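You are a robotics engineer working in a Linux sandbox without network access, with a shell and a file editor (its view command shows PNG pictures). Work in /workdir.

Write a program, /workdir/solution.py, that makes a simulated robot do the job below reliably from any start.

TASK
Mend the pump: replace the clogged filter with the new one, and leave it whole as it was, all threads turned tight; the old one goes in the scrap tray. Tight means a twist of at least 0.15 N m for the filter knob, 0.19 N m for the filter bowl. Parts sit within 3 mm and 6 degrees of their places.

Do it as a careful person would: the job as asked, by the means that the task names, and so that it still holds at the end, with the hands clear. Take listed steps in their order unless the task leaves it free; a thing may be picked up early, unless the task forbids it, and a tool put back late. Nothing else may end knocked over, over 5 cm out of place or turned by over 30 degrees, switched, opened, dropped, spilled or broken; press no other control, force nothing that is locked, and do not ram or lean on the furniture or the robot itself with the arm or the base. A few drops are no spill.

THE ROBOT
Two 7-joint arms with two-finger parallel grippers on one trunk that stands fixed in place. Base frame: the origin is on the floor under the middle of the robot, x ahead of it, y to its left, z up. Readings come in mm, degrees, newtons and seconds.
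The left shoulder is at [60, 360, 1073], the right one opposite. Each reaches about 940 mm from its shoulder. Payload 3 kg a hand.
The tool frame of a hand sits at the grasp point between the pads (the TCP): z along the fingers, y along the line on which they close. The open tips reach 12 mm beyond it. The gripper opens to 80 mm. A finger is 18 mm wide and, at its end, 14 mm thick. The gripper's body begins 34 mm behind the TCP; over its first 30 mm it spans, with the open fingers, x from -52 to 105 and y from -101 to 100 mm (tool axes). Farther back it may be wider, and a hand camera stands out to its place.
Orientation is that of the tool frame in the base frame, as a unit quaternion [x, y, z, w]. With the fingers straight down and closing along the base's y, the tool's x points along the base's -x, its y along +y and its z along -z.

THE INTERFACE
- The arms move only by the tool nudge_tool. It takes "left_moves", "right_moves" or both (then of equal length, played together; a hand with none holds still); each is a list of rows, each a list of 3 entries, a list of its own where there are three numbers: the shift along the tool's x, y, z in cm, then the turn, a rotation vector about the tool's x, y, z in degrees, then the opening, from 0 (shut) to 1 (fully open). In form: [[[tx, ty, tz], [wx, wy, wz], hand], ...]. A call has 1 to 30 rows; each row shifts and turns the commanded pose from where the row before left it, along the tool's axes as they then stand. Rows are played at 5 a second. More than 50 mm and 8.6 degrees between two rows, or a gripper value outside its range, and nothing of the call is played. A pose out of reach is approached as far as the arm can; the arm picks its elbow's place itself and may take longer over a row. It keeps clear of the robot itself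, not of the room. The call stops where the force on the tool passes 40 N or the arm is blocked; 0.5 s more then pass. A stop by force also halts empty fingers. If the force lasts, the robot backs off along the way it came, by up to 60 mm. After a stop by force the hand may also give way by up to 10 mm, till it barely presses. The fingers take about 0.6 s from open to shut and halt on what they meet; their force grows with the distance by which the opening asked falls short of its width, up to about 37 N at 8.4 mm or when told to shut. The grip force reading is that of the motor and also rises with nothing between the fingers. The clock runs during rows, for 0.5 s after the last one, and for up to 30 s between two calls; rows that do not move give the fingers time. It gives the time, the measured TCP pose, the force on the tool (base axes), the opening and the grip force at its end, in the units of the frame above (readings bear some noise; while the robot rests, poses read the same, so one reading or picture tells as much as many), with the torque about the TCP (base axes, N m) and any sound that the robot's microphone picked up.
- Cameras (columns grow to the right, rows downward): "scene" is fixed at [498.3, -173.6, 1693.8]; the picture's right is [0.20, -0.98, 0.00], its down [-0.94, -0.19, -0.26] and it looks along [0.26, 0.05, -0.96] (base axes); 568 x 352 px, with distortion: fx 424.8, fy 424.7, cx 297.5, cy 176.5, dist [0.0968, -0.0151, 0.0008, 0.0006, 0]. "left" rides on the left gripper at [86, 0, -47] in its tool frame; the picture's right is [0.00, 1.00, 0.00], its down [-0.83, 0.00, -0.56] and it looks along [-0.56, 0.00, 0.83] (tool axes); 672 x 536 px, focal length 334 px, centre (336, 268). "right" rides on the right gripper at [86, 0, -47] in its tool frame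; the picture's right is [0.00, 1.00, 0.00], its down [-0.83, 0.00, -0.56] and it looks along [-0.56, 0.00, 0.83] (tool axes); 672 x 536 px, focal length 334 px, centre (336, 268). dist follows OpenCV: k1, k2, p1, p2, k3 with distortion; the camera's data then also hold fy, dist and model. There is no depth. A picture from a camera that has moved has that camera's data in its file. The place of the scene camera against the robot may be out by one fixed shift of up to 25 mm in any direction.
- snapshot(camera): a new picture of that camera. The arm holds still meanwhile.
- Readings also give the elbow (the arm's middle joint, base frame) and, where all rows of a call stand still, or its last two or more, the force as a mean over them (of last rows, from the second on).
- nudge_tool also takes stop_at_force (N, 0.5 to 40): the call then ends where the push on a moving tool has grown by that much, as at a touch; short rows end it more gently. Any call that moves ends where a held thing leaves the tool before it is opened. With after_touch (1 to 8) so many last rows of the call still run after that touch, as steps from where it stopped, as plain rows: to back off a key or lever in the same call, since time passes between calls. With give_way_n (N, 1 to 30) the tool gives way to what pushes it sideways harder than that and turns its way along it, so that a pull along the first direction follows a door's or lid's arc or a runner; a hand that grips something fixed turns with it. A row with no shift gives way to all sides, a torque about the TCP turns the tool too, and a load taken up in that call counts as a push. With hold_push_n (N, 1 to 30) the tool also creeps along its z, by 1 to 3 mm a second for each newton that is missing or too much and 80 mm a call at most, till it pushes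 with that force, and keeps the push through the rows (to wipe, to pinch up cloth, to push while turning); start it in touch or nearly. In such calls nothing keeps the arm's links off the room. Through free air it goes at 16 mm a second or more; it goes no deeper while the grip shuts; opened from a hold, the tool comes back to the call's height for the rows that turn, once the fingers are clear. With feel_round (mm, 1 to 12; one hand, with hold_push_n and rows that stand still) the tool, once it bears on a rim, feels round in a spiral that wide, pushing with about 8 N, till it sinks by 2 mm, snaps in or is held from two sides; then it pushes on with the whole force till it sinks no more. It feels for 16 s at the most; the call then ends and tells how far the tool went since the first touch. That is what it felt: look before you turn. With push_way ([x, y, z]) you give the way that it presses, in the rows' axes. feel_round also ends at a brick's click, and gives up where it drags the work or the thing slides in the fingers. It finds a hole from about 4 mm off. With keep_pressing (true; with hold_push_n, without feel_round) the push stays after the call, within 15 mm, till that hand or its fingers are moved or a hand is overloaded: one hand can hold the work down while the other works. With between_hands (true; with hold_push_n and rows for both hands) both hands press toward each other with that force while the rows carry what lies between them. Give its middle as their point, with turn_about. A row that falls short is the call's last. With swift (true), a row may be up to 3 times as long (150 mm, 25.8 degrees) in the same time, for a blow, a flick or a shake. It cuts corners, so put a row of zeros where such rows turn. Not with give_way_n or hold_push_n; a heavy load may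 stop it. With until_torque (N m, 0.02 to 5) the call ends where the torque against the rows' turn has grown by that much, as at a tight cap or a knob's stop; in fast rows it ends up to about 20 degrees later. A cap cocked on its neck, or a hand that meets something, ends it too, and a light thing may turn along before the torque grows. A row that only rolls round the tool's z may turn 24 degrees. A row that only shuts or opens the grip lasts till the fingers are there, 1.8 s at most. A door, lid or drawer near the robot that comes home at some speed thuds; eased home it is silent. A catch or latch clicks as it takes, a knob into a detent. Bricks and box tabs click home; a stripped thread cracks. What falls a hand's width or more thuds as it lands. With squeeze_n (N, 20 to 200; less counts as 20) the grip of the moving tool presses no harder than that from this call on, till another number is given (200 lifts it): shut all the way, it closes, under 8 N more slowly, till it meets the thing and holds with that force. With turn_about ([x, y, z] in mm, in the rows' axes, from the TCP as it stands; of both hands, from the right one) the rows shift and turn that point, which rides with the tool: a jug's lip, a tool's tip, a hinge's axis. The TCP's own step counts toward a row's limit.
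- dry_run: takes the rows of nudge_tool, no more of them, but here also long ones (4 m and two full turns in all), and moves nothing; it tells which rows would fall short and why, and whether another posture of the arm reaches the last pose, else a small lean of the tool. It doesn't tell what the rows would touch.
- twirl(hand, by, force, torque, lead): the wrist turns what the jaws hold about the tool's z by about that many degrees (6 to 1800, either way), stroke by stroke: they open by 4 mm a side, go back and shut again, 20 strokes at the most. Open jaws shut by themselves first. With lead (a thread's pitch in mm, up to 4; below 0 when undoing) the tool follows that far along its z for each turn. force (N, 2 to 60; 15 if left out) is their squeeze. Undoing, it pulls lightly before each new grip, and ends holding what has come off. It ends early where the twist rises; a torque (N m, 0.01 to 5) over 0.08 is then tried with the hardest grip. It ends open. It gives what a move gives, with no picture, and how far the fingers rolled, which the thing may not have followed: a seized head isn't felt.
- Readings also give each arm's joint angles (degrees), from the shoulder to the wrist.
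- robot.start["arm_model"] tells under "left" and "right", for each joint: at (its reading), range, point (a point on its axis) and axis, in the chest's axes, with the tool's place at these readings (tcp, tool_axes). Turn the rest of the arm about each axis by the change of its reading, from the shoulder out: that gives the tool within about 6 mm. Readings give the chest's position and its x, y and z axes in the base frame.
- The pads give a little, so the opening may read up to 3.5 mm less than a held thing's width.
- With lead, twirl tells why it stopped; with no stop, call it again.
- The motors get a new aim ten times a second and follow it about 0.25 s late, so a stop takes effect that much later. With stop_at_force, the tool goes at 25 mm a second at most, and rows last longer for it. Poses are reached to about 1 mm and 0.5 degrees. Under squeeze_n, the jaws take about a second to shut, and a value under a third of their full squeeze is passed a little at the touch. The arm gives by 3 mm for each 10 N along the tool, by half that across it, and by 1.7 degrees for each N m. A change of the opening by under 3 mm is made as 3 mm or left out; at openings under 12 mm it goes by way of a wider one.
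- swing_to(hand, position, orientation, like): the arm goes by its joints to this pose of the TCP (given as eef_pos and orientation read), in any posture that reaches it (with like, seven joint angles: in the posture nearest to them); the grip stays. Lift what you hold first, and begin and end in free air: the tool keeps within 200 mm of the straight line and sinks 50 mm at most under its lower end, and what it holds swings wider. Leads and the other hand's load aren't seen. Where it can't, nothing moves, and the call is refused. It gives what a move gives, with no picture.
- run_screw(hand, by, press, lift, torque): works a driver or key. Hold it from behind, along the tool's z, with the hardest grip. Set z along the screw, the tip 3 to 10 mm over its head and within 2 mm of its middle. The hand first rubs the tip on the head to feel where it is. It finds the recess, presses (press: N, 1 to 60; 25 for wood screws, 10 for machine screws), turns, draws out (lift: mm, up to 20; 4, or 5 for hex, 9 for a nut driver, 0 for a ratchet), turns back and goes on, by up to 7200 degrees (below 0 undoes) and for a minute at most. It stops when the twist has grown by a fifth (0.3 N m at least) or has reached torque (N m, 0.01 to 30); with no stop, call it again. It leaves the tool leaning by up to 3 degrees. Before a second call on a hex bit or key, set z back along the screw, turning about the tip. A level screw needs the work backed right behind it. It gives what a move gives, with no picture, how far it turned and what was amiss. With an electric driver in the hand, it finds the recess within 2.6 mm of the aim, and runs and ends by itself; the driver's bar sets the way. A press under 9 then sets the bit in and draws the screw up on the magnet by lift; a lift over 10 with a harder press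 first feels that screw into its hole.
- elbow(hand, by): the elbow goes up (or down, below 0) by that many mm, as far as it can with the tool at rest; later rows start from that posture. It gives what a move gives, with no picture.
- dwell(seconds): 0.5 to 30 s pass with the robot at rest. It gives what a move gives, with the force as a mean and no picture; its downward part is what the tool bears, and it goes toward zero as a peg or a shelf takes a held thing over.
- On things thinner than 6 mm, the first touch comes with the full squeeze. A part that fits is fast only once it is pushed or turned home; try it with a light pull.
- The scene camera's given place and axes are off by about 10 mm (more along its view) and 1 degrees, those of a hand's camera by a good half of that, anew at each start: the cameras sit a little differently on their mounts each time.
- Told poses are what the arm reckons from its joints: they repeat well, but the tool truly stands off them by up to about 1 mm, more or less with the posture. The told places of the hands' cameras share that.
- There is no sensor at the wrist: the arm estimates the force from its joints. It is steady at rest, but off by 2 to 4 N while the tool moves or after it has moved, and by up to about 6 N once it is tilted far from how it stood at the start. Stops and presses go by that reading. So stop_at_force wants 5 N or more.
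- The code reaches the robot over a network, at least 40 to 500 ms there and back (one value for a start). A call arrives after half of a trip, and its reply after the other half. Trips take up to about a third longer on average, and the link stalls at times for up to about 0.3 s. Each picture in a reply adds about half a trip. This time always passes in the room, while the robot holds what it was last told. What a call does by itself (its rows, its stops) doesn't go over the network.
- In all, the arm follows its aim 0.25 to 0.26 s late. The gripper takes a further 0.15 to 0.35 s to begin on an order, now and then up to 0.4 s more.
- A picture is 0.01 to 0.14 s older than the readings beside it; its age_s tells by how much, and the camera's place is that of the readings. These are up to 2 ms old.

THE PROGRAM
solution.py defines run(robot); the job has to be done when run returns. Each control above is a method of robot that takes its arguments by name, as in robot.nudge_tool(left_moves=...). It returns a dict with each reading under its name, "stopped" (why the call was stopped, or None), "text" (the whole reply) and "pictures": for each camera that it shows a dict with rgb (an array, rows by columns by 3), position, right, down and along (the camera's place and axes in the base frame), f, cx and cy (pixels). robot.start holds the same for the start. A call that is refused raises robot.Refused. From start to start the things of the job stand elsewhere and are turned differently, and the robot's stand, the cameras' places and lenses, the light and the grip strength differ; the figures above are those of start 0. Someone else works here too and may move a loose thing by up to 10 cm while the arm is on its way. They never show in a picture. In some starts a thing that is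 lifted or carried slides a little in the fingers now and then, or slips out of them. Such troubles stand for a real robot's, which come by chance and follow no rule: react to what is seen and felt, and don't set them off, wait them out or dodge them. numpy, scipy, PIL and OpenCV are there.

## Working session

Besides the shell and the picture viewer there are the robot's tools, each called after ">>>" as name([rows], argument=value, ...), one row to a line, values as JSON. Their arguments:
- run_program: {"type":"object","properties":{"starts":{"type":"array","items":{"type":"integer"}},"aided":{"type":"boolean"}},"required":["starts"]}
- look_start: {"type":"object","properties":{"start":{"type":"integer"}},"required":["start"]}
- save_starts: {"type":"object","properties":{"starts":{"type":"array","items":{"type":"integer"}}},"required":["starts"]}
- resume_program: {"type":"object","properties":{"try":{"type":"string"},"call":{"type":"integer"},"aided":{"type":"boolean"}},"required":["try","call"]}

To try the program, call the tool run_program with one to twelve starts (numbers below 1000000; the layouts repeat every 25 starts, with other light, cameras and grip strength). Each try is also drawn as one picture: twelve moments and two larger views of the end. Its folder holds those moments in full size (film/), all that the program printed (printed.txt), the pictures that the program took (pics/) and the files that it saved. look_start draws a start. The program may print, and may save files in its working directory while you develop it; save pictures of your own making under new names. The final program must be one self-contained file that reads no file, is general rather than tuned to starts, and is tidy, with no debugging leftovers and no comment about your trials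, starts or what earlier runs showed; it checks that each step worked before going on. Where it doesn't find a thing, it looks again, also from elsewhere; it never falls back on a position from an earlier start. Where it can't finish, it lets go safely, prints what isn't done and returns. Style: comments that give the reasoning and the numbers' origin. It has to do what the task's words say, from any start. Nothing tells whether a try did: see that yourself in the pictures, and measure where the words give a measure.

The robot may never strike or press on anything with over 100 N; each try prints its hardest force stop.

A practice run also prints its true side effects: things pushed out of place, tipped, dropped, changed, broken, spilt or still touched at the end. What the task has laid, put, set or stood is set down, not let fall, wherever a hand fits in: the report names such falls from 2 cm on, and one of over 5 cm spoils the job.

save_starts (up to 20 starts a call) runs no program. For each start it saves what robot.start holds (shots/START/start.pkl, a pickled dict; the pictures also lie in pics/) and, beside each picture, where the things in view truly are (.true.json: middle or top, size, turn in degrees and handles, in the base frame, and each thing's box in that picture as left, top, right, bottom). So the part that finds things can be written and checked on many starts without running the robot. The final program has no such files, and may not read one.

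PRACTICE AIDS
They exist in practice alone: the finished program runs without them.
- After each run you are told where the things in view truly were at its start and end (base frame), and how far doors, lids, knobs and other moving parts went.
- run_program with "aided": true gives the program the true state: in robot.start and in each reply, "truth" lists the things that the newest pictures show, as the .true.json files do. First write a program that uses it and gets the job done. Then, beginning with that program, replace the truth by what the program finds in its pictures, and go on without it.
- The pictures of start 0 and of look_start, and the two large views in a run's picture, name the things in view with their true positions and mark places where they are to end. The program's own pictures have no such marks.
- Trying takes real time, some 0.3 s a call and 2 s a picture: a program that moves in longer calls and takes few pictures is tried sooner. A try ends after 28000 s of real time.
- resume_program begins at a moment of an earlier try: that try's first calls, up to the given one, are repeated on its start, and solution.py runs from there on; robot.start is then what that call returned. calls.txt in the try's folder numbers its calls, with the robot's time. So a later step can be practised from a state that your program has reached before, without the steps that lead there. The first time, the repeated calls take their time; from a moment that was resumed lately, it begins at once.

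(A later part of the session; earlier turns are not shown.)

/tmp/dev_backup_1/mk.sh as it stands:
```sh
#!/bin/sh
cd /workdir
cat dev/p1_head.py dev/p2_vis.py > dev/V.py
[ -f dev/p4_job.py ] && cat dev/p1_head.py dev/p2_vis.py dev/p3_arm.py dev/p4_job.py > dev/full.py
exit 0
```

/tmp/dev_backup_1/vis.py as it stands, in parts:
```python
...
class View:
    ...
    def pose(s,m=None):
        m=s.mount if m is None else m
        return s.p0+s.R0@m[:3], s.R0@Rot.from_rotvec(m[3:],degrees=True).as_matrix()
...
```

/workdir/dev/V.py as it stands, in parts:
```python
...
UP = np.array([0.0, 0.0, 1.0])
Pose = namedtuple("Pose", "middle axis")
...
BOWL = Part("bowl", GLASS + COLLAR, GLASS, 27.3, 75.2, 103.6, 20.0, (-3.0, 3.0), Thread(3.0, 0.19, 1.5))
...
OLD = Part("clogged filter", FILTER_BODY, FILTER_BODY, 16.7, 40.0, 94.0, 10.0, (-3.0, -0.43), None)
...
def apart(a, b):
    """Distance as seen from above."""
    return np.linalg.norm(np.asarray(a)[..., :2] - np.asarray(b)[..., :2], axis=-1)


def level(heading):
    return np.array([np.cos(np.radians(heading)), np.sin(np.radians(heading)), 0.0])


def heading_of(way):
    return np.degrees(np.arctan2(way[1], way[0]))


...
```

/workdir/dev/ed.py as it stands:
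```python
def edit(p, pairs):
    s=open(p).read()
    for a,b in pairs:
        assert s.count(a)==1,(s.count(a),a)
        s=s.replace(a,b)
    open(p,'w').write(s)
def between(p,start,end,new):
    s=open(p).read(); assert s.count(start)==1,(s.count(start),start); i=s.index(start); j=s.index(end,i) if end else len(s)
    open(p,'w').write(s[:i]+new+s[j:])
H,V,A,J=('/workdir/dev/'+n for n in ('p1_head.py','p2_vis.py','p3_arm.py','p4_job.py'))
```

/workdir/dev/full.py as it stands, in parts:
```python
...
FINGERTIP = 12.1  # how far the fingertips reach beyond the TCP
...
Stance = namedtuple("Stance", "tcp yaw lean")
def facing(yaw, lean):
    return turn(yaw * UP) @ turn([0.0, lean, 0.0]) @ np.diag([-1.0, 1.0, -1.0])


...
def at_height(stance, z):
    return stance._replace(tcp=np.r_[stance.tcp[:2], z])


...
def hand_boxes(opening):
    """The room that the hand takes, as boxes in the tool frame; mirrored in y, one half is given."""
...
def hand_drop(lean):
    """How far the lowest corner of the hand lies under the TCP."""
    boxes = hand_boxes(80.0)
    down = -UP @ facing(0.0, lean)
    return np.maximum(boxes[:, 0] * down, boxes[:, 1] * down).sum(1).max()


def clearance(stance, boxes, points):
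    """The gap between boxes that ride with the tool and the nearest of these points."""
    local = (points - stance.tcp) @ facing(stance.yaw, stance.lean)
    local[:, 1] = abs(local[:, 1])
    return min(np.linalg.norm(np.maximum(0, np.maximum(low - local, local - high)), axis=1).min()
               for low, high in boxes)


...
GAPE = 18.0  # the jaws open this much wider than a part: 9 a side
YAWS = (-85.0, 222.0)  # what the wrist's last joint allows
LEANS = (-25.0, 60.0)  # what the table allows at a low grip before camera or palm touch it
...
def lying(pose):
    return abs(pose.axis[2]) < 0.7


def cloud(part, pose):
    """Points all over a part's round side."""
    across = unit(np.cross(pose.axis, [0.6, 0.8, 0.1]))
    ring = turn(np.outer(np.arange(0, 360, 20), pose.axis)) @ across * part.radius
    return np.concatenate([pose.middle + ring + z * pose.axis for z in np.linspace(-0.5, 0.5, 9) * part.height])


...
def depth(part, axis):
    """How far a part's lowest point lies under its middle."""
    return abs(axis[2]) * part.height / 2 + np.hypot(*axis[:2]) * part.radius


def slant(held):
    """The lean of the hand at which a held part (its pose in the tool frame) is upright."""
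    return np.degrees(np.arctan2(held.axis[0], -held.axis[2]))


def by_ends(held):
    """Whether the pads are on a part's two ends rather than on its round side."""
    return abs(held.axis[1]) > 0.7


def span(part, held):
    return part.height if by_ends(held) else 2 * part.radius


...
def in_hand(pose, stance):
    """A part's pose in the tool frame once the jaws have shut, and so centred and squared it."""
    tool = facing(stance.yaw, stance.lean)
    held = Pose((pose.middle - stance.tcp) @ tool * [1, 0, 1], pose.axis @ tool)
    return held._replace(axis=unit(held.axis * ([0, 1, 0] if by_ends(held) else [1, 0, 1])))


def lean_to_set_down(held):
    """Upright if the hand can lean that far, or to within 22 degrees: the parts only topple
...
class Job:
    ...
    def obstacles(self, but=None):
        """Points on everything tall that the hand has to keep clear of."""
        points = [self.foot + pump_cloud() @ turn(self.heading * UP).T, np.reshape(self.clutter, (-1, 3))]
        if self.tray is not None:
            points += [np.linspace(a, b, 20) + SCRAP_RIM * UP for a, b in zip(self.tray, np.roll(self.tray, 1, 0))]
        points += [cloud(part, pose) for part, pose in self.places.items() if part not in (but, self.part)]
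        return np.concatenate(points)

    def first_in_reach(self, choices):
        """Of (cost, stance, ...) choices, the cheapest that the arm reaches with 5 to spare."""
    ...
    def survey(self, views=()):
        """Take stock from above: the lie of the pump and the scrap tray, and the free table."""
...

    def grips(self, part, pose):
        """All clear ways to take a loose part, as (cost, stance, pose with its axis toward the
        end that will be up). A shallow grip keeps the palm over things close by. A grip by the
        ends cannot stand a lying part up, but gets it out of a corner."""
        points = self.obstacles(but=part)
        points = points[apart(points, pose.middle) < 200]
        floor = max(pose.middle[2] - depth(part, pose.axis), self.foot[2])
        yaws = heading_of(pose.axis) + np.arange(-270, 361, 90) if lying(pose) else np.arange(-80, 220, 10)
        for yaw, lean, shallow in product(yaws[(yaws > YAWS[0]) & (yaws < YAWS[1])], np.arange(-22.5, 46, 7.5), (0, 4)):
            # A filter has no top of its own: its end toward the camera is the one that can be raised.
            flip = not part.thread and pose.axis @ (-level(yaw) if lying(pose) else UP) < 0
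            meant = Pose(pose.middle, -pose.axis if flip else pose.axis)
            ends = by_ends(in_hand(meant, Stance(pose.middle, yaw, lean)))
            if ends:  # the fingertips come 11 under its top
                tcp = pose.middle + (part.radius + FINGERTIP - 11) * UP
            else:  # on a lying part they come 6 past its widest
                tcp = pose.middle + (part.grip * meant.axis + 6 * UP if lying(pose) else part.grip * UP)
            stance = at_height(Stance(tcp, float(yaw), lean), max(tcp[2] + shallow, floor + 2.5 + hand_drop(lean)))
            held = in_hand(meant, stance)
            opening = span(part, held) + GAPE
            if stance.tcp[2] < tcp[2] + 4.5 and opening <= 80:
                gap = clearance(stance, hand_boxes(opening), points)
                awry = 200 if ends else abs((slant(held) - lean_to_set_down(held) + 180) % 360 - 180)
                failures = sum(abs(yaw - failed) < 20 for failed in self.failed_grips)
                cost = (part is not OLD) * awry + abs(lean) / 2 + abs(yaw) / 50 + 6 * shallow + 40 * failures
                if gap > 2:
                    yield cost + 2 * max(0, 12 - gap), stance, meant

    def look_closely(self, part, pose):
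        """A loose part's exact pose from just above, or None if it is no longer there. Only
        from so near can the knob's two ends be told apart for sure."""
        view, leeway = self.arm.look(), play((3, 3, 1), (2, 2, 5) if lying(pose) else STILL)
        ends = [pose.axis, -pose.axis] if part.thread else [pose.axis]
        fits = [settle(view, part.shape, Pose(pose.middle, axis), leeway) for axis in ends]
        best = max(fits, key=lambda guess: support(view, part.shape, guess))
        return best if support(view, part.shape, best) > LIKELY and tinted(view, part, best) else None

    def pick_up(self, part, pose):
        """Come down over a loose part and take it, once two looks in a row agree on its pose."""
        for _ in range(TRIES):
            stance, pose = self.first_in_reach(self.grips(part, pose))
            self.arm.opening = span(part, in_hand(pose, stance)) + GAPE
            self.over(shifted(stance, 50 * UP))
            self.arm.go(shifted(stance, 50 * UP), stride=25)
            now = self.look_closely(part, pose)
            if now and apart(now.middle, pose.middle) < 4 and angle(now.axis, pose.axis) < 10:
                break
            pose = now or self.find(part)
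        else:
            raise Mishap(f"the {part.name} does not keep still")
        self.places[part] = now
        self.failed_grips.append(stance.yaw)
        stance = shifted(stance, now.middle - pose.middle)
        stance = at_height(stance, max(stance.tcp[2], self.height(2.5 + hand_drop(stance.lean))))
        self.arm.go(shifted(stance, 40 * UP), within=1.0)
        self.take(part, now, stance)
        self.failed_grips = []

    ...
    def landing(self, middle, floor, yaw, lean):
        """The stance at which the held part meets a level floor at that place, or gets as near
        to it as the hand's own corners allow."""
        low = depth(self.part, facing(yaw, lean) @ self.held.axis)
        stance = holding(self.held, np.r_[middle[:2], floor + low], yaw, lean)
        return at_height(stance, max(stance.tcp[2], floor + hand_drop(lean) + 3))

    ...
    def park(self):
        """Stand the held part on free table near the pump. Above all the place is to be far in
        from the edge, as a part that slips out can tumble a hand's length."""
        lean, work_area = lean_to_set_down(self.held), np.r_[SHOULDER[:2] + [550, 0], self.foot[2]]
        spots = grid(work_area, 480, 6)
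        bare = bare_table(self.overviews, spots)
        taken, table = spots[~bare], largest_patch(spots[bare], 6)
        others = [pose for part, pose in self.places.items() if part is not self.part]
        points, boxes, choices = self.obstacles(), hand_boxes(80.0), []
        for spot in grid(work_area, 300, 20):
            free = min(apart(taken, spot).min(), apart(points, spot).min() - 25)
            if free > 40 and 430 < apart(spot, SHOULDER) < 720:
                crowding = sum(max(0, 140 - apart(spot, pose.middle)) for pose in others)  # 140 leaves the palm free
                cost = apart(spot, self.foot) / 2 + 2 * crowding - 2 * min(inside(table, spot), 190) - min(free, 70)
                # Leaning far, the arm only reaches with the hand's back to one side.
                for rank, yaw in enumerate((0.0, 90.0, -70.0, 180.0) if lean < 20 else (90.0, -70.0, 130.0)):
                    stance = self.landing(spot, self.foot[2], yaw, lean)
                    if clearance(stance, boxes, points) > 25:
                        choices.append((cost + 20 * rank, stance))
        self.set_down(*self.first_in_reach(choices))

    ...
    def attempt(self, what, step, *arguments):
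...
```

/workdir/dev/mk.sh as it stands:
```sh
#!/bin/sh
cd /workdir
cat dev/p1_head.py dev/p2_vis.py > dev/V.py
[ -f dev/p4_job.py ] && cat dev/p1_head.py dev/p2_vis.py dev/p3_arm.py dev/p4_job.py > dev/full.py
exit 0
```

```bash
cd /workdir; cat > /tmp/e.py <<'EOF'
from ed import *
edit(A,[('''    return min(np.linalg.norm(np.maximum(0, np.maximum(low - local, local - high)), axis=1).min()
''','''    return min(np.linalg.norm(np.maximum(0, np.maximum(low - local, local - high)), axis=1).min(initial=np.inf)
''')])
between(J,"    def grips(self, part, pose):","    def look_closely",'''    def grips(self, part, pose):
        """All clear ways to take a loose part, as (cost, stance, opening, pose with its axis toward
        the end that will be up). The usual grip costs least. One that is shallow, narrow, further
        down a lying part or by its ends serves to get the part out of a corner."""
        points = self.obstacles(but=part)
        points, body = points[apart(points, pose.middle) < 200], cloud(part, pose)
        floor = max(pose.middle[2] - depth(part, pose.axis), self.foot[2])
        if lying(pose):
            yaws, slides = heading_of(pose.axis) + np.arange(-270, 361, 90), part.grip * np.array([0, 1, 2, 2.5])
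        else:
            yaws, slides = np.arange(-80.0, 220, 10), [0]
        yaws, leans = yaws[(yaws > YAWS[0]) & (yaws < YAWS[1])], np.arange(-22.5, 46, 7.5)
        for yaw, lean, slide, shallow, narrow in product(yaws, leans, slides, (0, 4), (0, GAPE / 2)):
            # A filter has no top of its own: its end toward the camera is the one that can be raised.
            flip = not part.thread and pose.axis @ (-level(yaw) if lying(pose) else UP) < 0
            meant = Pose(pose.middle, -pose.axis if flip else pose.axis)
            ends = by_ends(in_hand(meant, Stance(pose.middle, yaw, lean)))
            if ends:  # the fingertips come down to just over its axis
                tcp = pose.middle + (part.radius / 5 + FINGERTIP) * UP
            else:  # on a lying part they come 6 past its widest
                tcp = pose.middle + ((part.grip - slide) * meant.axis + 6 * UP if lying(pose) else part.grip * UP)
            stance = at_height(Stance(tcp, yaw, lean), max(tcp[2] + shallow, floor + 2.5 + hand_drop(lean)))
            held = in_hand(meant, stance)
            opening = min(span(part, held) + GAPE - narrow, 80.0)
            boxes = hand_boxes(opening)
            gap = clearance(stance, boxes, points)
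            if stance.tcp[2] < tcp[2] + 4.5 and gap > 2 and clearance(stance, boxes[2:], body) > 1:
                awry = 200 if ends else abs((slant(held) - lean_to_set_down(held) + 180) % 360 - 180)
                failures = sum(abs(yaw - failed) < 20 for failed in self.failed_grips)
                unusual = abs(lean) / 2 + abs(yaw) / 50 + 6 * shallow + 3 * (slide + narrow)
                yield (part is not OLD) * awry + unusual + 40 * failures + 2 * max(0, 12 - gap), stance, opening, meant

''')
edit(J,[('''            stance, pose = self.first_in_reach(self.grips(part, pose))
            self.arm.opening = span(part, in_hand(pose, stance)) + GAPE
''','''            stance, self.arm.opening, pose = self.first_in_reach(self.grips(part, pose))
''')])
EOF
dev/py /tmp/e.py; dev/mk.sh; OMP_NUM_THREADS=1 timeout 550 dev/py dev/mc.py 600 500
```

```text
('bowl', False, False) 45 no grip 0 []
('bowl', False, True) 105 no grip 0 []
('bowl', True, False) 21 no grip 0 []
('bowl', True, True) 29 no grip 0 []
('knob', False, False) 134 no grip 1 [(-9, -71, 3, -1)]
('knob', False, True) 16 no grip 2 [(54, -70, 0, 223), (-82, -18, 12, 227)]
('knob', True, False) 41 no grip 0 []
('knob', True, True) 9 no grip 0 []
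('new filter', False, False) 34 no grip 0 []
('new filter', False, True) 116 no grip 6 [(40, -90, 10, 323), (37, 92, 11, 142), (-27, -96, 15, 310), (-17, -86, 5, 318), (50, -90, 9, 140)]
('new filter', True, False) 19 no grip 0 []
('new filter', True, True) 31 no grip 0 []
132.56968760490417
```

```bash
cd /workdir; cat > /tmp/e.py <<'EOF'
from ed import *
between(J,"    def grips(self, part, pose):","    def look_closely",'''    def grips(self, part, pose):
        """All clear ways to take a loose part, as (cost, stance, opening, pose with its axis toward
        the end that will be up). The usual grip costs least. One that is shallow, narrow, or on a
        lying part askew, further down or by the ends, serves to get the part out of a corner."""
        points = self.obstacles(but=part)
        points, body = points[apart(points, pose.middle) < 200], cloud(part, pose)
        floor = max(pose.middle[2] - depth(part, pose.axis), self.foot[2])
        if lying(pose):
            ways = product(heading_of(pose.axis) + np.arange(-270, 361, 90), (0, -20, 20), (0, 1, 2, 2.5))
        else:
            ways = product(range(-80, 220, 10), [0], [0])
        for (square, skew, slide), lean, shallow, narrow in product(ways, np.arange(-22.5, 46, 7.5), (0, 4), (0, 9)):
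            yaw = float(square + skew)
            # A filter has no top of its own: its end toward the camera is the one that can be raised.
            flip = not part.thread and pose.axis @ (-level(yaw) if lying(pose) else UP) < 0
            meant = Pose(pose.middle, -pose.axis if flip else pose.axis)
            ends = by_ends(in_hand(meant, Stance(pose.middle, yaw, lean)))
            if ends:  # the fingertips come down to just over its axis
                tcp = pose.middle + (part.radius / 5 + FINGERTIP) * UP
            else:  # on a lying part they come 6 past its widest
                tcp = pose.middle + ((1 - slide) * part.grip * meant.axis + 6 * UP if lying(pose) else part.grip * UP)
            stance = at_height(Stance(tcp, yaw, lean), max(tcp[2] + shallow, floor + 2.5 + hand_drop(lean)))
            held = in_hand(meant, stance)
            opening = min(span(part, held) + GAPE - narrow, 80.0)
            boxes = hand_boxes(opening)
            if YAWS[0] < yaw < YAWS[1] and stance.tcp[2] < tcp[2] + 4.5 and clearance(stance, boxes, body) > 2:
                gap = clearance(stance, boxes, points)
                awry = 200 if ends else abs((slant(held) - lean_to_set_down(held) + 180) % 360 - 180)
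                failures = sum(abs(yaw - failed) < 20 for failed in self.failed_grips)
                cost = abs(lean) / 2 + abs(yaw) / 50 + 6 * shallow + 3 * narrow + 40 * slide + 5 * abs(skew)
                if gap > 2:
                    yield cost + (part is not OLD) * awry + 40 * failures + 2 * max(0, 12 - gap), stance, opening, meant

''')
EOF
dev/py /tmp/e.py; dev/mk.sh; OMP_NUM_THREADS=1 timeout 570 dev/py dev/mc.py 600 500
```

```text
('bowl', False, False) 45 no grip 0 []
('bowl', False, True) 105 no grip 0 []
('bowl', True, False) 21 no grip 0 []
('bowl', True, True) 29 no grip 0 []
('knob', False, False) 134 no grip 1 [(-9, -71, 3, -1)]
('knob', False, True) 16 no grip 1 [(54, -70, 0, 223)]
('knob', True, False) 41 no grip 0 []
('knob', True, True) 9 no grip 0 []
('new filter', False, False) 34 no grip 0 []
('new filter', False, True) 116 no grip 0 []
('new filter', True, False) 19 no grip 0 []
('new filter', True, True) 31 no grip 0 []
230.3801281452179
```

```bash
cd /workdir; cat > /tmp/x.py <<'EOF'
def body(job, robot):
    job.part = None
    job.survey()
    print(job.attempt("screw the bowl on", job.put_on, BOWL))
EOF
python3 dev/res.py 040_start4 247 /tmp/x.py
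```

```text
built from go<rise<recover
```

>>> resume_program(try="040_start4", call=247, aided=true)

```text
start 4: the program ran to its end; ended at 1992 s after 600 calls; force stops 0; side effects: none; picture: runs/041_start4/film.png
truly, at the start (base frame, mm): vacuum therapy pump middle [709.0, -143.0, 802.0], turned -88.0 degrees; filter middle [733.0, -374.0, 764.0], turned -112.0 degrees; filter knob middle [711.0, -179.0, 861.0], turned -88.0 degrees; filter bowl middle [711.0, -179.0, 844.0], turned -88.0 degrees; clogged filter middle [711.0, -179.0, 834.0], turned -88.0 degrees; scrap top [808.0, 107.0, 744.0], turned -109.0 degrees; scrap tray middle [808.0, 107.0, 754.0], turned -109.0 degrees
truly, at the end (base frame, mm): vacuum therapy pump middle [709.0, -143.0, 802.0], turned -88.0 degrees; filter middle [710.0, -179.0, 834.0], turned -110.0 degrees; filter knob middle [711.0, -179.0, 861.0], turned 158.0 degrees; filter bowl middle [647.0, -346.0, 768.0], turned 180.0 degrees; clogged filter middle [797.0, 95.0, 764.0], turned -55.0 degrees; scrap top [808.0, 107.0, 744.0], turned -109.0 degrees; spares tray middle [796.0, -366.0, 746.0], turned -112.0 degrees; ribbed pale wheel middle [800.0, -630.0, 750.0], turned 9.0 degrees
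Trying to screw the bowl on: the bowl will not stand.
Trying to screw the bowl on: the bowl will not stand.
Trying to screw the bowl on: the bowl will not stand.
Trying to screw the bowl on: the bowl will not stand.
Trying to screw the bowl on: the bowl will not stand.
Trying to screw the bowl on: it slipped out of the fingers.
False
```

```bash
cd /workdir; python3 dev/trace.py runs/041_start4 0 60
```

```text
0 start  t=773 p=[ 621.2 -284.9  929.1] y=-0 l=0 w=18.1
1 nudge go<over<survey<body t=775 p=[ 590.8 -190.1 1059.5] y=-0 l=0 w=18.1
2 snaps survey<body foot=[ 709.9 -177.5  739. ] P[709,-143,802]y-88 N[710,-179,834] K[711,-179,861] B[608,-243,768]t90 O[797,95,764]
3 nudge go<over<survey<body t=778 p=[ 559.3 -479.5 1059.9] y=-0 l=0 w=18.1
4 snaps survey<body foot=[ 709.9 -177.5  739. ] P[709,-143,802]y-88 N[710,-179,834] K[711,-179,861] B[608,-243,768]t90 O[797,95,764]
5 nudge go<over<sightings<find<put_on<body t=781 p=[ 620.9 -284.4  938.9] y=-0 l=0 w=18.1
6 snaps sightings<find<put_on<body foot=[ 709.9 -177.5  739. ] P[709,-143,802]y-88 N[710,-179,834] K[711,-179,861] B[608,-243,768]t90 O[797,95,764]
7 dry x1 OK
8 nudge go<over<pick_up<fetch<put_on<body t=790 p=[ 607.9 -262.5  930.2] y=92 l=8 w=73.3
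9 nudge go<pick_up<fetch<put_on<body t=792 p=[ 608.6 -261.7  822.4] y=92 l=8 w=73.3
10 snaps look_closely<pick_up<fetch<put_on<body foot=[ 709.9 -177.5  739. ] P[709,-143,802]y-88 N[710,-179,834] K[711,-179,861] B[608,-243,768]t90 O[797,95,764]
11 nudge go<pick_up<fetch<put_on<body t=794 p=[ 608.6 -262.1  812.7] y=92 l=7 w=73.3
12 nudge feel<take<pick_up<fetch<put_on<body t=797 p=[ 609.1 -262.3  772.8] y=92 l=7 w=73.3
13 nudge go<take<pick_up<fetch<put_on<body t=798 p=[ 607.8 -261.8  772.9] y=92 l=8 w=73.3
14 nudge jaws<take<pick_up<fetch<put_on<body t=800 p=[ 608.1 -262.1  772.8] y=92 l=8 w=53.6
15 dry x1 OK
16 nudge go<over<set_down<park<fetch<put_on<body t=804 p=[ 649.4 -340.9  824.4] y=90 l=8 w=53.6
17 nudge go<set_down<park<fetch<put_on<body t=805 p=[ 650.  -339.3  807.9] y=90 l=8 w=53.6
18 nudge feel<set_down<park<fetch<put_on<body t=808 p=[ 649.6 -339.3  772.7] y=90 l=8 w=53.6 STOP stopped in row 12 (right hand): the force on the tool change
19 nudge jaws<let_go<set_down<park<fetch<put_on<body t=810 p=[ 649.6 -339.3  772.6] y=90 l=8 w=71.8
20 nudge go<set_down<park<fetch<put_on<body t=811 p=[ 649.6 -345.2  811.7] y=90 l=8 w=71.8
21 nudge go<rise<over<sightings<find<fetch<put_on<body t=813 p=[ 649.9 -345.3  931.6] y=90 l=8 w=71.8
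22 nudge go<over<sightings<find<fetch<put_on<body t=817 p=[ 650.  -319.7  938.2] y=0 l=0 w=71.8
23 snaps sightings<find<fetch<put_on<body foot=[ 709.9 -177.5  739. ] P[709,-143,802]y-88 N[710,-179,834] K[711,-179,861] B[655,-320,768]t90 O[797,95,764]
24 dry x1 OK
25 nudge go<over<pick_up<fetch<put_on<body t=828 p=[ 654.7 -298.4  928.6] y=90 l=0 w=71.8
26 nudge go<pick_up<fetch<put_on<body t=830 p=[ 654.  -299.   823.7] y=89 l=0 w=71.8
27 snaps look_closely<pick_up<fetch<put_on<body foot=[ 709.9 -177.5  739. ] P[709,-143,802]y-88 N[710,-179,834] K[711,-179,861] B[655,-320,768]t90 O[797,95,764]
28 nudge go<pick_up<fetch<put_on<body t=832 p=[ 654.8 -299.4  812.4] y=89 l=0 w=71.8
29 nudge feel<take<pick_up<fetch<put_on<body t=835 p=[ 654.8 -299.6  773.4] y=89 l=0 w=71.8
30 nudge go<take<pick_up<fetch<put_on<body t=836 p=[ 654.9 -298.6  772.2] y=90 l=0 w=71.8
31 nudge go<take<pick_up<fetch<put_on<body t=837 p=[ 653.6 -299.3  772.4] y=89 l=0 w=71.8
32 nudge go<take<pick_up<fetch<put_on<body t=838 p=[ 655.  -299.8  772.6] y=89 l=0 w=71.8
33 nudge jaws<take<pick_up<fetch<put_on<body t=840 p=[ 654.9 -299.4  772.5] y=89 l=0 w=53.3
34 dry x1 OK
35 nudge go<over<set_down<park<fetch<put_on<body t=844 p=[ 649.9 -320.3  824.9] y=90 l=0 w=53.3
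36 nudge go<set_down<park<fetch<put_on<body t=845 p=[ 650.1 -319.2  807.4] y=90 l=0 w=53.3
37 nudge feel<set_down<park<fetch<put_on<body t=848 p=[ 649.7 -319.5  772.4] y=90 l=0 w=53.3 STOP stopped in row 12 (right hand): the force on the tool change
38 nudge jaws<let_go<set_down<park<fetch<put_on<body t=849 p=[ 649.8 -319.5  772.3] y=90 l=0 w=71.4
39 nudge go<set_down<park<fetch<put_on<body t=851 p=[ 650.2 -319.8  812.1] y=90 l=0 w=71.4
40 nudge go<rise<over<sightings<find<fetch<put_on<body t=853 p=[ 649.2 -320.5  929.8] y=90 l=0 w=71.4
41 nudge go<over<sightings<find<fetch<put_on<body t=856 p=[ 649.3 -338.8  939.2] y=-0 l=0 w=71.4
42 snaps sightings<find<fetch<put_on<body foot=[ 709.9 -177.5  739. ] P[709,-143,802]y-88 N[710,-179,834] K[711,-179,861] B[651,-340,768]t90 O[797,95,764]
43 dry x1 OK
44 nudge go<over<pick_up<fetch<put_on<body t=868 p=[ 651.  -319.6  927.7] y=91 l=0 w=71.4
45 nudge go<pick_up<fetch<put_on<body t=870 p=[ 650.5 -318.3  824.1] y=90 l=0 w=71.4
46 snaps look_closely<pick_up<fetch<put_on<body foot=[ 709.9 -177.5  739. ] P[709,-143,802]y-88 N[710,-179,834] K[711,-179,861] B[651,-340,768]t90 O[797,95,764]
47 nudge go<pick_up<fetch<put_on<body t=872 p=[ 650.5 -319.7  812.4] y=90 l=0 w=71.4
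48 nudge feel<take<pick_up<fetch<put_on<body t=875 p=[ 650.7 -319.7  772.9] y=90 l=0 w=71.4
49 nudge go<take<pick_up<fetch<put_on<body t=876 p=[ 651.  -318.7  772.9] y=90 l=0 w=71.4
50 nudge jaws<take<pick_up<fetch<put_on<body t=878 p=[ 650.8 -319.2  772.7] y=90 l=0 w=53.3
51 dry x1 OK
52 nudge go<over<set_down<park<fetch<put_on<body t=881 p=[ 649.7 -320.3  824.6] y=90 l=1 w=53.3
53 nudge go<set_down<park<fetch<put_on<body t=882 p=[ 650.6 -319.8  807.9] y=90 l=0 w=53.3
54 nudge feel<set_down<park<fetch<put_on<body t=886 p=[ 650.5 -319.4  772.7] y=90 l=0 w=53.3 STOP stopped in row 12 (right hand): the force on the tool change
55 nudge jaws<let_go<set_down<park<fetch<put_on<body t=887 p=[ 650.4 -319.5  772.7] y=90 l=0 w=71.4
56 nudge go<set_down<park<fetch<put_on<body t=889 p=[ 650.2 -319.7  812.4] y=90 l=0 w=71.4
57 nudge go<rise<over<sightings<find<fetch<put_on<body t=891 p=[ 650.7 -320.1  929. ] y=90 l=0 w=71.4
58 nudge go<over<sightings<find<fetch<put_on<body t=894 p=[ 651.  -339.7  938.4] y=-0 l=1 w=71.4
59 snaps sightings<find<fetch<put_on<body foot=[ 709.9 -177.5  739. ] P[709,-143,802]y-88 N[710,-179,834] K[711,-179,861] B[639,-342,767]t90 O[797,95,764]
60 dry x1 OK
```

```bash
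cd /workdir; cat > /tmp/e.py <<'EOF'
from ed import *
edit(J,[('''                    stance = self.landing(spot, self.foot[2], yaw, lean)
                    if clearance(stance, boxes, points) > 25:
                        choices.append((cost + 20 * rank, stance))
''','''                    stance, top = self.landing(spot, self.foot[2], yaw, lean), facing(yaw, lean) @ self.held.axis
                    # A part that is left lying also needs room for the grip that will stand it up.
                    then = stance if top[2] > 0.7 else Stance(stance.tcp, heading_of(-top), LEANS[0])
                    if then.yaw > YAWS[0] + 10 and all(clearance(s, boxes, points) > 25 for s in (stance, then)):
                        choices.append((cost + 20 * rank, stance))
''')])
EOF
dev/py /tmp/e.py; python3 dev/res.py 040_start4 247 /tmp/x.py
```

```text
built from go<rise<recover
```

>>> resume_program(try="040_start4", call=247, aided=true)

```text
start 4: the program ran to its end; ended at 1014 s after 104 calls; force stops 0; side effects: none; picture: runs/042_start4/film.png
truly, at the start (base frame, mm): vacuum therapy pump middle [709.0, -143.0, 802.0], turned -88.0 degrees; filter middle [733.0, -374.0, 764.0], turned -112.0 degrees; filter knob middle [711.0, -179.0, 861.0], turned -88.0 degrees; filter bowl middle [711.0, -179.0, 844.0], turned -88.0 degrees; clogged filter middle [711.0, -179.0, 834.0], turned -88.0 degrees; scrap top [808.0, 107.0, 744.0], turned -109.0 degrees; scrap tray middle [808.0, 107.0, 754.0], turned -109.0 degrees
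truly, at the end (base frame, mm): vacuum therapy pump middle [709.0, -143.0, 802.0], turned -88.0 degrees; filter middle [710.0, -179.0, 834.0], turned -110.0 degrees; filter knob middle [710.0, -179.0, 861.0], turned 158.0 degrees; filter bowl middle [710.0, -179.0, 844.0], turned 119.0 degrees; clogged filter middle [797.0, 95.0, 764.0], turned -55.0 degrees; scrap top [808.0, 107.0, 744.0], turned -109.0 degrees; spares tray middle [796.0, -366.0, 746.0], turned -112.0 degrees; scrap tray middle [808.0, 107.0, 754.0], turned -109.0 degrees; leaflet middle [1060.0, -72.0, 873.0], turned -88.0 degrees
The bowl took a twist of 0.70 N m.
True
```

```bash
cd /workdir; (cat dev/x_drop2.py; echo 'PLAN=[(3,90),(8,180),(14,90),(25,135),(45,120),(75,100),(80,170),(30,20)]') > /tmp/x.py; python3 dev/res.py 023_start22 239 /tmp/x.py
```

```text
built from go<line_up<lower_onto_stem<put_on
```

>>> resume_program(try="023_start22", call=239, aided=true)

```text
start 22: the program ran to its end; ended at 1562 s after 313 calls; force stops 0; side effects: none; picture: runs/043_start22/film.png
truly, at the start (base frame, mm): vacuum therapy pump middle [764.0, -120.0, 802.0], turned -115.0 degrees; filter middle [776.0, -421.0, 764.0], turned -82.0 degrees; filter knob middle [749.0, -153.0, 861.0], turned -115.0 degrees; filter bowl middle [749.0, -153.0, 844.0], turned -115.0 degrees; clogged filter middle [749.0, -153.0, 834.0], turned -115.0 degrees; scrap top [776.0, 102.0, 744.0], turned -64.0 degrees; scrap tray middle [776.0, 102.0, 754.0], turned -64.0 degrees
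truly, at the end (base frame, mm): vacuum therapy pump middle [763.0, -121.0, 802.0], turned -115.0 degrees; filter middle [748.0, -153.0, 834.0], turned -80.0 degrees; filter knob middle [748.0, -153.0, 861.0], turned 146.0 degrees; filter bowl middle [736.0, -169.0, 871.0], turned 67.0 degrees; clogged filter middle [746.0, 101.0, 764.0], turned -112.0 degrees; scrap top [776.0, 102.0, 744.0], turned -64.0 degrees
drop 3/90: (([0.0, 1.0, 109.0], 0), ([763.0, -120.0], -115.0))
   after 1s: (([0.0, 1.0, 109.0], 0), ([763.0, -120.0], -115.0))
drop 8/180: (([-11.0, -16.0, 131.0], 37), ([763.0, -121.0], -115.0))
Trying to place: the bowl does not keep still.
Trying to place: the bowl does not keep still.
Trying to place: there is no clear way for the hand to get there.
Trying to place: the bowl does not keep still.
Trying to place: the arm does not get there.
Trying to place: the arm does not get there.
FAILED
```

```bash
cd /workdir; python3 dev/trace.py runs/043_start22 20 110; ls runs/043_start22/pics | head -30
```

```text
20 nudge jaws<take<straddle<unscrew<body t=760 p=[ 748.2 -153.8  869.7] y=-0 l=0 w=54.8
21 nudge feel<draw_off<unscrew<body t=765 p=[ 748.6 -153.6  876. ] y=-0 l=0 w=54.8
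22 nudge feel<draw_off<unscrew<body t=766 p=[ 748.5 -153.8  882.1] y=-0 l=0 w=54.8
23 nudge go<rise<draw_off<unscrew<body t=768 p=[ 747.9 -153.8  940.6] y=-0 l=0 w=54.8
24 nudge go<over<body t=768 p=[ 744.3 -160.4  940. ] y=0 l=0 w=54.8
25 nudge jaws<body t=770 p=[ 744.4 -160.7  940.2] y=0 l=0 w=80.0
26 nudge jaws<let_go<body t=770 p=[ 744.4 -160.7  940.2] y=0 l=0 w=80.0
27 dwell body t=773 p=[ 744.4 -160.7  940.2] y=0 l=0 w=80.0
28 snaps _where<body foot=None P[763,-121,802]y-115 N[748,-153,834] K[748,-153,861] B[737,-170,872]t37 O[746,101,764]
29 nudge go<over<visit_stem<sightings<find<place<body t=774 p=[ 748.5 -154.3  930.5] y=-0 l=0 w=80.0
30 snaps visit_stem<sightings<find<place<body foot=[ 747.9 -153.8  740.7] P[763,-121,802]y-115 N[748,-153,834] K[748,-153,861] B[737,-170,872]t37 O[746,101,764]
31 nudge go<over<sightings<find<place<body t=775 p=[ 744.2 -160.2  940.4] y=0 l=0 w=80.0
32 snaps sightings<find<place<body foot=[ 747.6 -153.4  740.7] P[763,-121,802]y-115 N[748,-153,834] K[748,-153,861] B[737,-170,872]t37 O[746,101,764]
33 nudge go<over<sightings<find<place<body t=786 p=[ 744.  -159.6  980.1] y=160 l=0 w=80.0
34 snaps sightings<find<place<body foot=[ 747.6 -153.4  740.7] P[763,-121,802]y-115 N[748,-153,834] K[748,-153,861] B[737,-170,872]t37 O[746,101,764]
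35 nudge go<over<sightings<find<place<body t=797 p=[ 589.6 -189.8 1059.3] y=-1 l=0 w=80.0
36 snaps sightings<find<place<body foot=[ 747.6 -153.4  740.7] P[763,-121,802]y-115 N[748,-153,834] K[748,-153,861] B[737,-170,872]t37 O[746,101,764]
38 dry x2 OK
39 nudge go<over<pick_up<fetch<place<body t=812 p=[ 776.  -150.2  932. ] y=-172 l=15 w=72.8
40 nudge go<pick_up<fetch<place<body t=813 p=[ 778.7 -150.1  883.1] y=-173 l=15 w=72.8
41 snaps look_closely<pick_up<fetch<place<body foot=[ 747.6 -153.4  740.7] P[763,-121,802]y-115 N[748,-153,834] K[748,-153,861] B[737,-170,872]t37 O[746,101,764]
42 nudge go<rise<over<visit_stem<sightings<find<pick_up<fetch<place<body t=815 p=[ 776.7 -149.7  932.6] y=-173 l=15 w=72.8
43 nudge go<over<visit_stem<sightings<find<pick_up<fetch<place<body t=820 p=[ 749.3 -153.6  931. ] y=-0 l=0 w=72.8
44 snaps visit_stem<sightings<find<pick_up<fetch<place<body foot=[ 747.6 -153.4  740.7] P[763,-121,802]y-115 N[748,-153,834] K[748,-153,861] B[737,-170,872]t37 O[746,101,764]
45 nudge go<over<sightings<find<pick_up<fetch<place<body t=822 p=[ 758.1 -151.9  940.8] y=-0 l=0 w=72.8
46 snaps sightings<find<pick_up<fetch<place<body foot=[ 747.6 -153.7  740.7] P[763,-121,802]y-115 N[748,-153,834] K[748,-153,861] B[737,-170,872]t37 O[746,101,764]
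47 nudge go<over<sightings<find<pick_up<fetch<place<body t=833 p=[ 758.9 -151.9  981.2] y=160 l=0 w=72.8
48 snaps sightings<find<pick_up<fetch<place<body foot=[ 747.6 -153.7  740.7] P[763,-121,802]y-115 N[748,-153,834] K[748,-153,861] B[737,-170,872]t37 O[746,101,764]
49 dry x1 OK
50 nudge go<over<pick_up<fetch<place<body t=843 p=[ 459.1 -121.2  932.3] y=72 l=23 w=72.8
51 nudge go<pick_up<fetch<place<body t=845 p=[ 460.3 -120.4  826.7] y=72 l=23 w=72.8
52 snaps look_closely<pick_up<fetch<place<body foot=[ 747.6 -153.7  740.7] P[763,-121,802]y-115 N[748,-153,834] K[748,-153,861] B[737,-170,872]t37 O[746,101,764]
53 nudge go<rise<over<sightings<find<pick_up<fetch<place<body t=847 p=[ 459.3 -120.6  933.9] y=72 l=23 w=72.8
54 nudge go<over<sightings<find<pick_up<fetch<place<body t=850 p=[ 466.6 -101.9  941.1] y=-0 l=0 w=72.8
55 snaps sightings<find<pick_up<fetch<place<body foot=[ 747.6 -153.7  740.7] P[763,-121,802]y-115 N[748,-153,834] K[748,-153,861] B[737,-170,872]t37 O[746,101,764]
61 dry x6 OK
62 nudge go<over<pick_up<fetch<place<body t=861 p=[ 772.1 -154.1  932.6] y=175 l=15 w=72.8
63 nudge go<pick_up<fetch<place<body t=863 p=[ 771.3 -156.3  885. ] y=174 l=15 w=72.8
64 snaps look_closely<pick_up<fetch<place<body foot=[ 747.6 -153.7  740.7] P[763,-121,802]y-115 N[748,-153,834] K[748,-153,861] B[736,-169,872]t37 O[746,101,764]
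65 nudge go<rise<over<visit_stem<sightings<find<pick_up<fetch<place<body t=864 p=[ 771.3 -155.5  932.3] y=174 l=15 w=72.8
66 nudge go<over<visit_stem<sightings<find<pick_up<fetch<place<body t=869 p=[ 747.8 -154.9  930.7] y=-0 l=0 w=72.8
67 snaps visit_stem<sightings<find<pick_up<fetch<place<body foot=[ 747.6 -153.7  740.7] P[763,-121,802]y-115 N[748,-153,834] K[748,-153,861] B[736,-169,872]t37 O[746,101,764]
68 nudge go<over<sightings<find<pick_up<fetch<place<body t=870 p=[ 770.6 -155.4  941.5] y=0 l=0 w=72.8
69 snaps sightings<find<pick_up<fetch<place<body foot=[ 747.6 -153.5  740.7] P[763,-121,802]y-115 N[748,-153,834] K[748,-153,861] B[736,-169,872]t37 O[746,101,764]
70 nudge go<over<sightings<find<pick_up<fetch<place<body t=881 p=[ 771.3 -154.9  981. ] y=160 l=0 w=72.8
71 snaps sightings<find<pick_up<fetch<place<body foot=[ 747.6 -153.5  740.7] P[763,-121,802]y-115 N[748,-153,834] K[748,-153,861] B[736,-169,872]t37 O[746,101,764]
72 dry x1 OK
73 nudge go<over<pick_up<fetch<place<body t=891 p=[476.3 -83.2 934.8] y=82 l=45 w=72.8
74 nudge go<pick_up<fetch<place<body t=893 p=[475.8 -84.9 824.3] y=82 l=45 w=72.8
75 snaps look_closely<pick_up<fetch<place<body foot=[ 747.6 -153.5  740.7] P[763,-121,802]y-115 N[748,-153,834] K[748,-153,861] B[736,-169,872]t37 O[746,101,764]
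76 nudge go<rise<over<sightings<find<pick_up<fetch<place<body t=895 p=[475.6 -84.9 934.2] y=82 l=45 w=72.8
77 nudge go<over<sightings<find<pick_up<fetch<place<body t=898 p=[ 473.3 -104.   941.6] y=-0 l=0 w=72.8
78 snaps sightings<find<pick_up<fetch<place<body foot=[ 747.6 -153.5  740.7] P[763,-121,802]y-115 N[748,-153,834] K[748,-153,861] B[736,-169,872]t37 O[746,101,764]
79 nudge go<over<sightings<find<pick_up<fetch<place<body t=909 p=[ 473.5 -104.1  980.9] y=160 l=0 w=72.8
80 snaps sightings<find<pick_up<fetch<place<body foot=[ 747.6 -153.5  740.7] P[763,-121,802]y-115 N[748,-153,834] K[748,-153,861] B[736,-169,872]t37 O[746,101,764]
81 nudge go<over<sightings<find<pick_up<fetch<place<body t=920 p=[ 590.1 -190.7 1060.8] y=-0 l=0 w=72.8
82 snaps sightings<find<pick_up<fetch<place<body foot=[ 747.6 -153.5  740.7] P[763,-121,802]y-115 N[748,-153,834] K[748,-153,861] B[736,-169,872]t37 O[746,101,764]
83 nudge go<over<sightings<find<pick_up<fetch<place<body t=930 p=[ 561.6 -480.1 1059. ] y=0 l=0 w=72.8
84 snaps sightings<find<pick_up<fetch<place<body foot=[ 747.6 -153.5  740.7] P[763,-121,802]y-115 N[748,-153,834] K[748,-153,861] B[736,-169,872]t37 O[746,101,764]
85 dry x1 OK
86 nudge go<over<pick_up<fetch<place<body t=939 p=[ 458.  -491.7  930.3] y=0 l=0 w=72.8
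87 nudge go<pick_up<fetch<place<body t=941 p=[ 457.7 -491.5  849.6] y=0 l=0 w=72.8
88 snaps look_closely<pick_up<fetch<place<body foot=[ 747.6 -153.5  740.7] P[763,-121,802]y-115 N[748,-153,834] K[748,-153,861] B[736,-169,872]t37 O[746,101,764]
89 nudge go<rise<over<sightings<find<pick_up<fetch<place<body t=943 p=[ 457.3 -491.5  930.6] y=0 l=0 w=72.8
90 nudge go<over<sightings<find<pick_up<fetch<place<body t=944 p=[ 458.4 -491.4  941.2] y=0 l=0 w=72.8
91 snaps sightings<find<pick_up<fetch<place<body foot=[ 747.6 -153.5  740.7] P[763,-121,802]y-115 N[748,-153,834] K[748,-153,861] B[736,-169,872]t37 O[746,101,764]
92 dry x1 OK
93 nudge go<over<pick_up<fetch<place<body t=952 p=[ 371.7 -598.8  933. ] y=30 l=23 w=72.8
94 nudge go<pick_up<fetch<place<body t=954 p=[ 370.8 -601.4  826. ] y=31 l=22 w=72.8
95 snaps look_closely<pick_up<fetch<place<body foot=[ 747.6 -153.5  740.7] P[763,-121,802]y-115 N[748,-153,834] K[748,-153,861] B[736,-169,872]t37 O[746,101,764]
96 nudge go<rise<over<sightings<find<pick_up<fetch<place<body t=956 p=[ 370.6 -601.3  934.1] y=31 l=22 w=72.8
97 nudge go<over<sightings<find<pick_up<fetch<place<body t=958 p=[ 388.9 -589.1  940.6] y=-0 l=0 w=72.8
98 snaps sightings<find<pick_up<fetch<place<body foot=[ 747.6 -153.5  740.7] P[763,-121,802]y-115 N[748,-153,834] K[748,-153,861] B[736,-169,872]t37 O[746,101,764]
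99 nudge go<over<sightings<find<pick_up<fetch<place<body t=968 p=[ 389.4 -588.6  980.7] y=161 l=0 w=72.8
100 snaps sightings<find<pick_up<fetch<place<body foot=[ 747.6 -153.5  740.7] P[763,-121,802]y-115 N[748,-153,834] K[748,-153,861] B[736,-169,872]t37 O[746,101,764]
101 dwell recover<body t=977 p=[ 389.5 -588.5  980.6] y=161 l=0 w=72.8
102 nudge jaws<let_go<recover<body t=978 p=[ 389.5 -588.5  980.6] y=161 l=0 w=80.0
103 nudge go<over<sightings<find<place<body t=983 p=[ 442.  -454.8  940.3] y=-0 l=0 w=80.0
104 snaps sightings<find<place<body foot=[ 747.6 -153.5  740.7] P[763,-121,802]y-115 N[748,-153,834] K[748,-153,861] B[736,-169,872]t37 O[746,101,764]
105 dry x1 OK
106 nudge go<over<pick_up<fetch<place<body t=991 p=[ 358.  -570.1  933.6] y=30 l=23 w=72.8
107 nudge go<pick_up<fetch<place<body t=992 p=[ 358.2 -570.5  827.1] y=30 l=22 w=72.8
108 snaps look_closely<pick_up<fetch<place<body foot=[ 747.6 -153.5  740.7] P[763,-121,802]y-115 N[748,-153,834] K[748,-153,861] B[736,-169,872]t37 O[746,101,764]
109 nudge go<rise<over<sightings<find<pick_up<fetch<place<body t=995 p=[ 357.5 -571.8  933.2] y=30 l=22 w=72.8
110 nudge go<over<sightings<find<pick_up<fetch<place<body t=996 p=[ 376.1 -559.6  940.7] y=-0 l=0 w=72.8
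268_right.json
268_right.png
271_right.json
271_right.png
278_right.json
278_right.png
280_right.json
280_right.png
281_right.json
281_right.png
283_right.json
283_right.png
295_right.json
295_right.png
297_right.json
297_right.png
299_right.json
299_right.png
302_right.json
302_right.png
304_right.json
304_right.png
309_right.json
309_right.png
312_right.json
312_right.png
314_right.json
314_right.png
317_right.json
317_right.png
```

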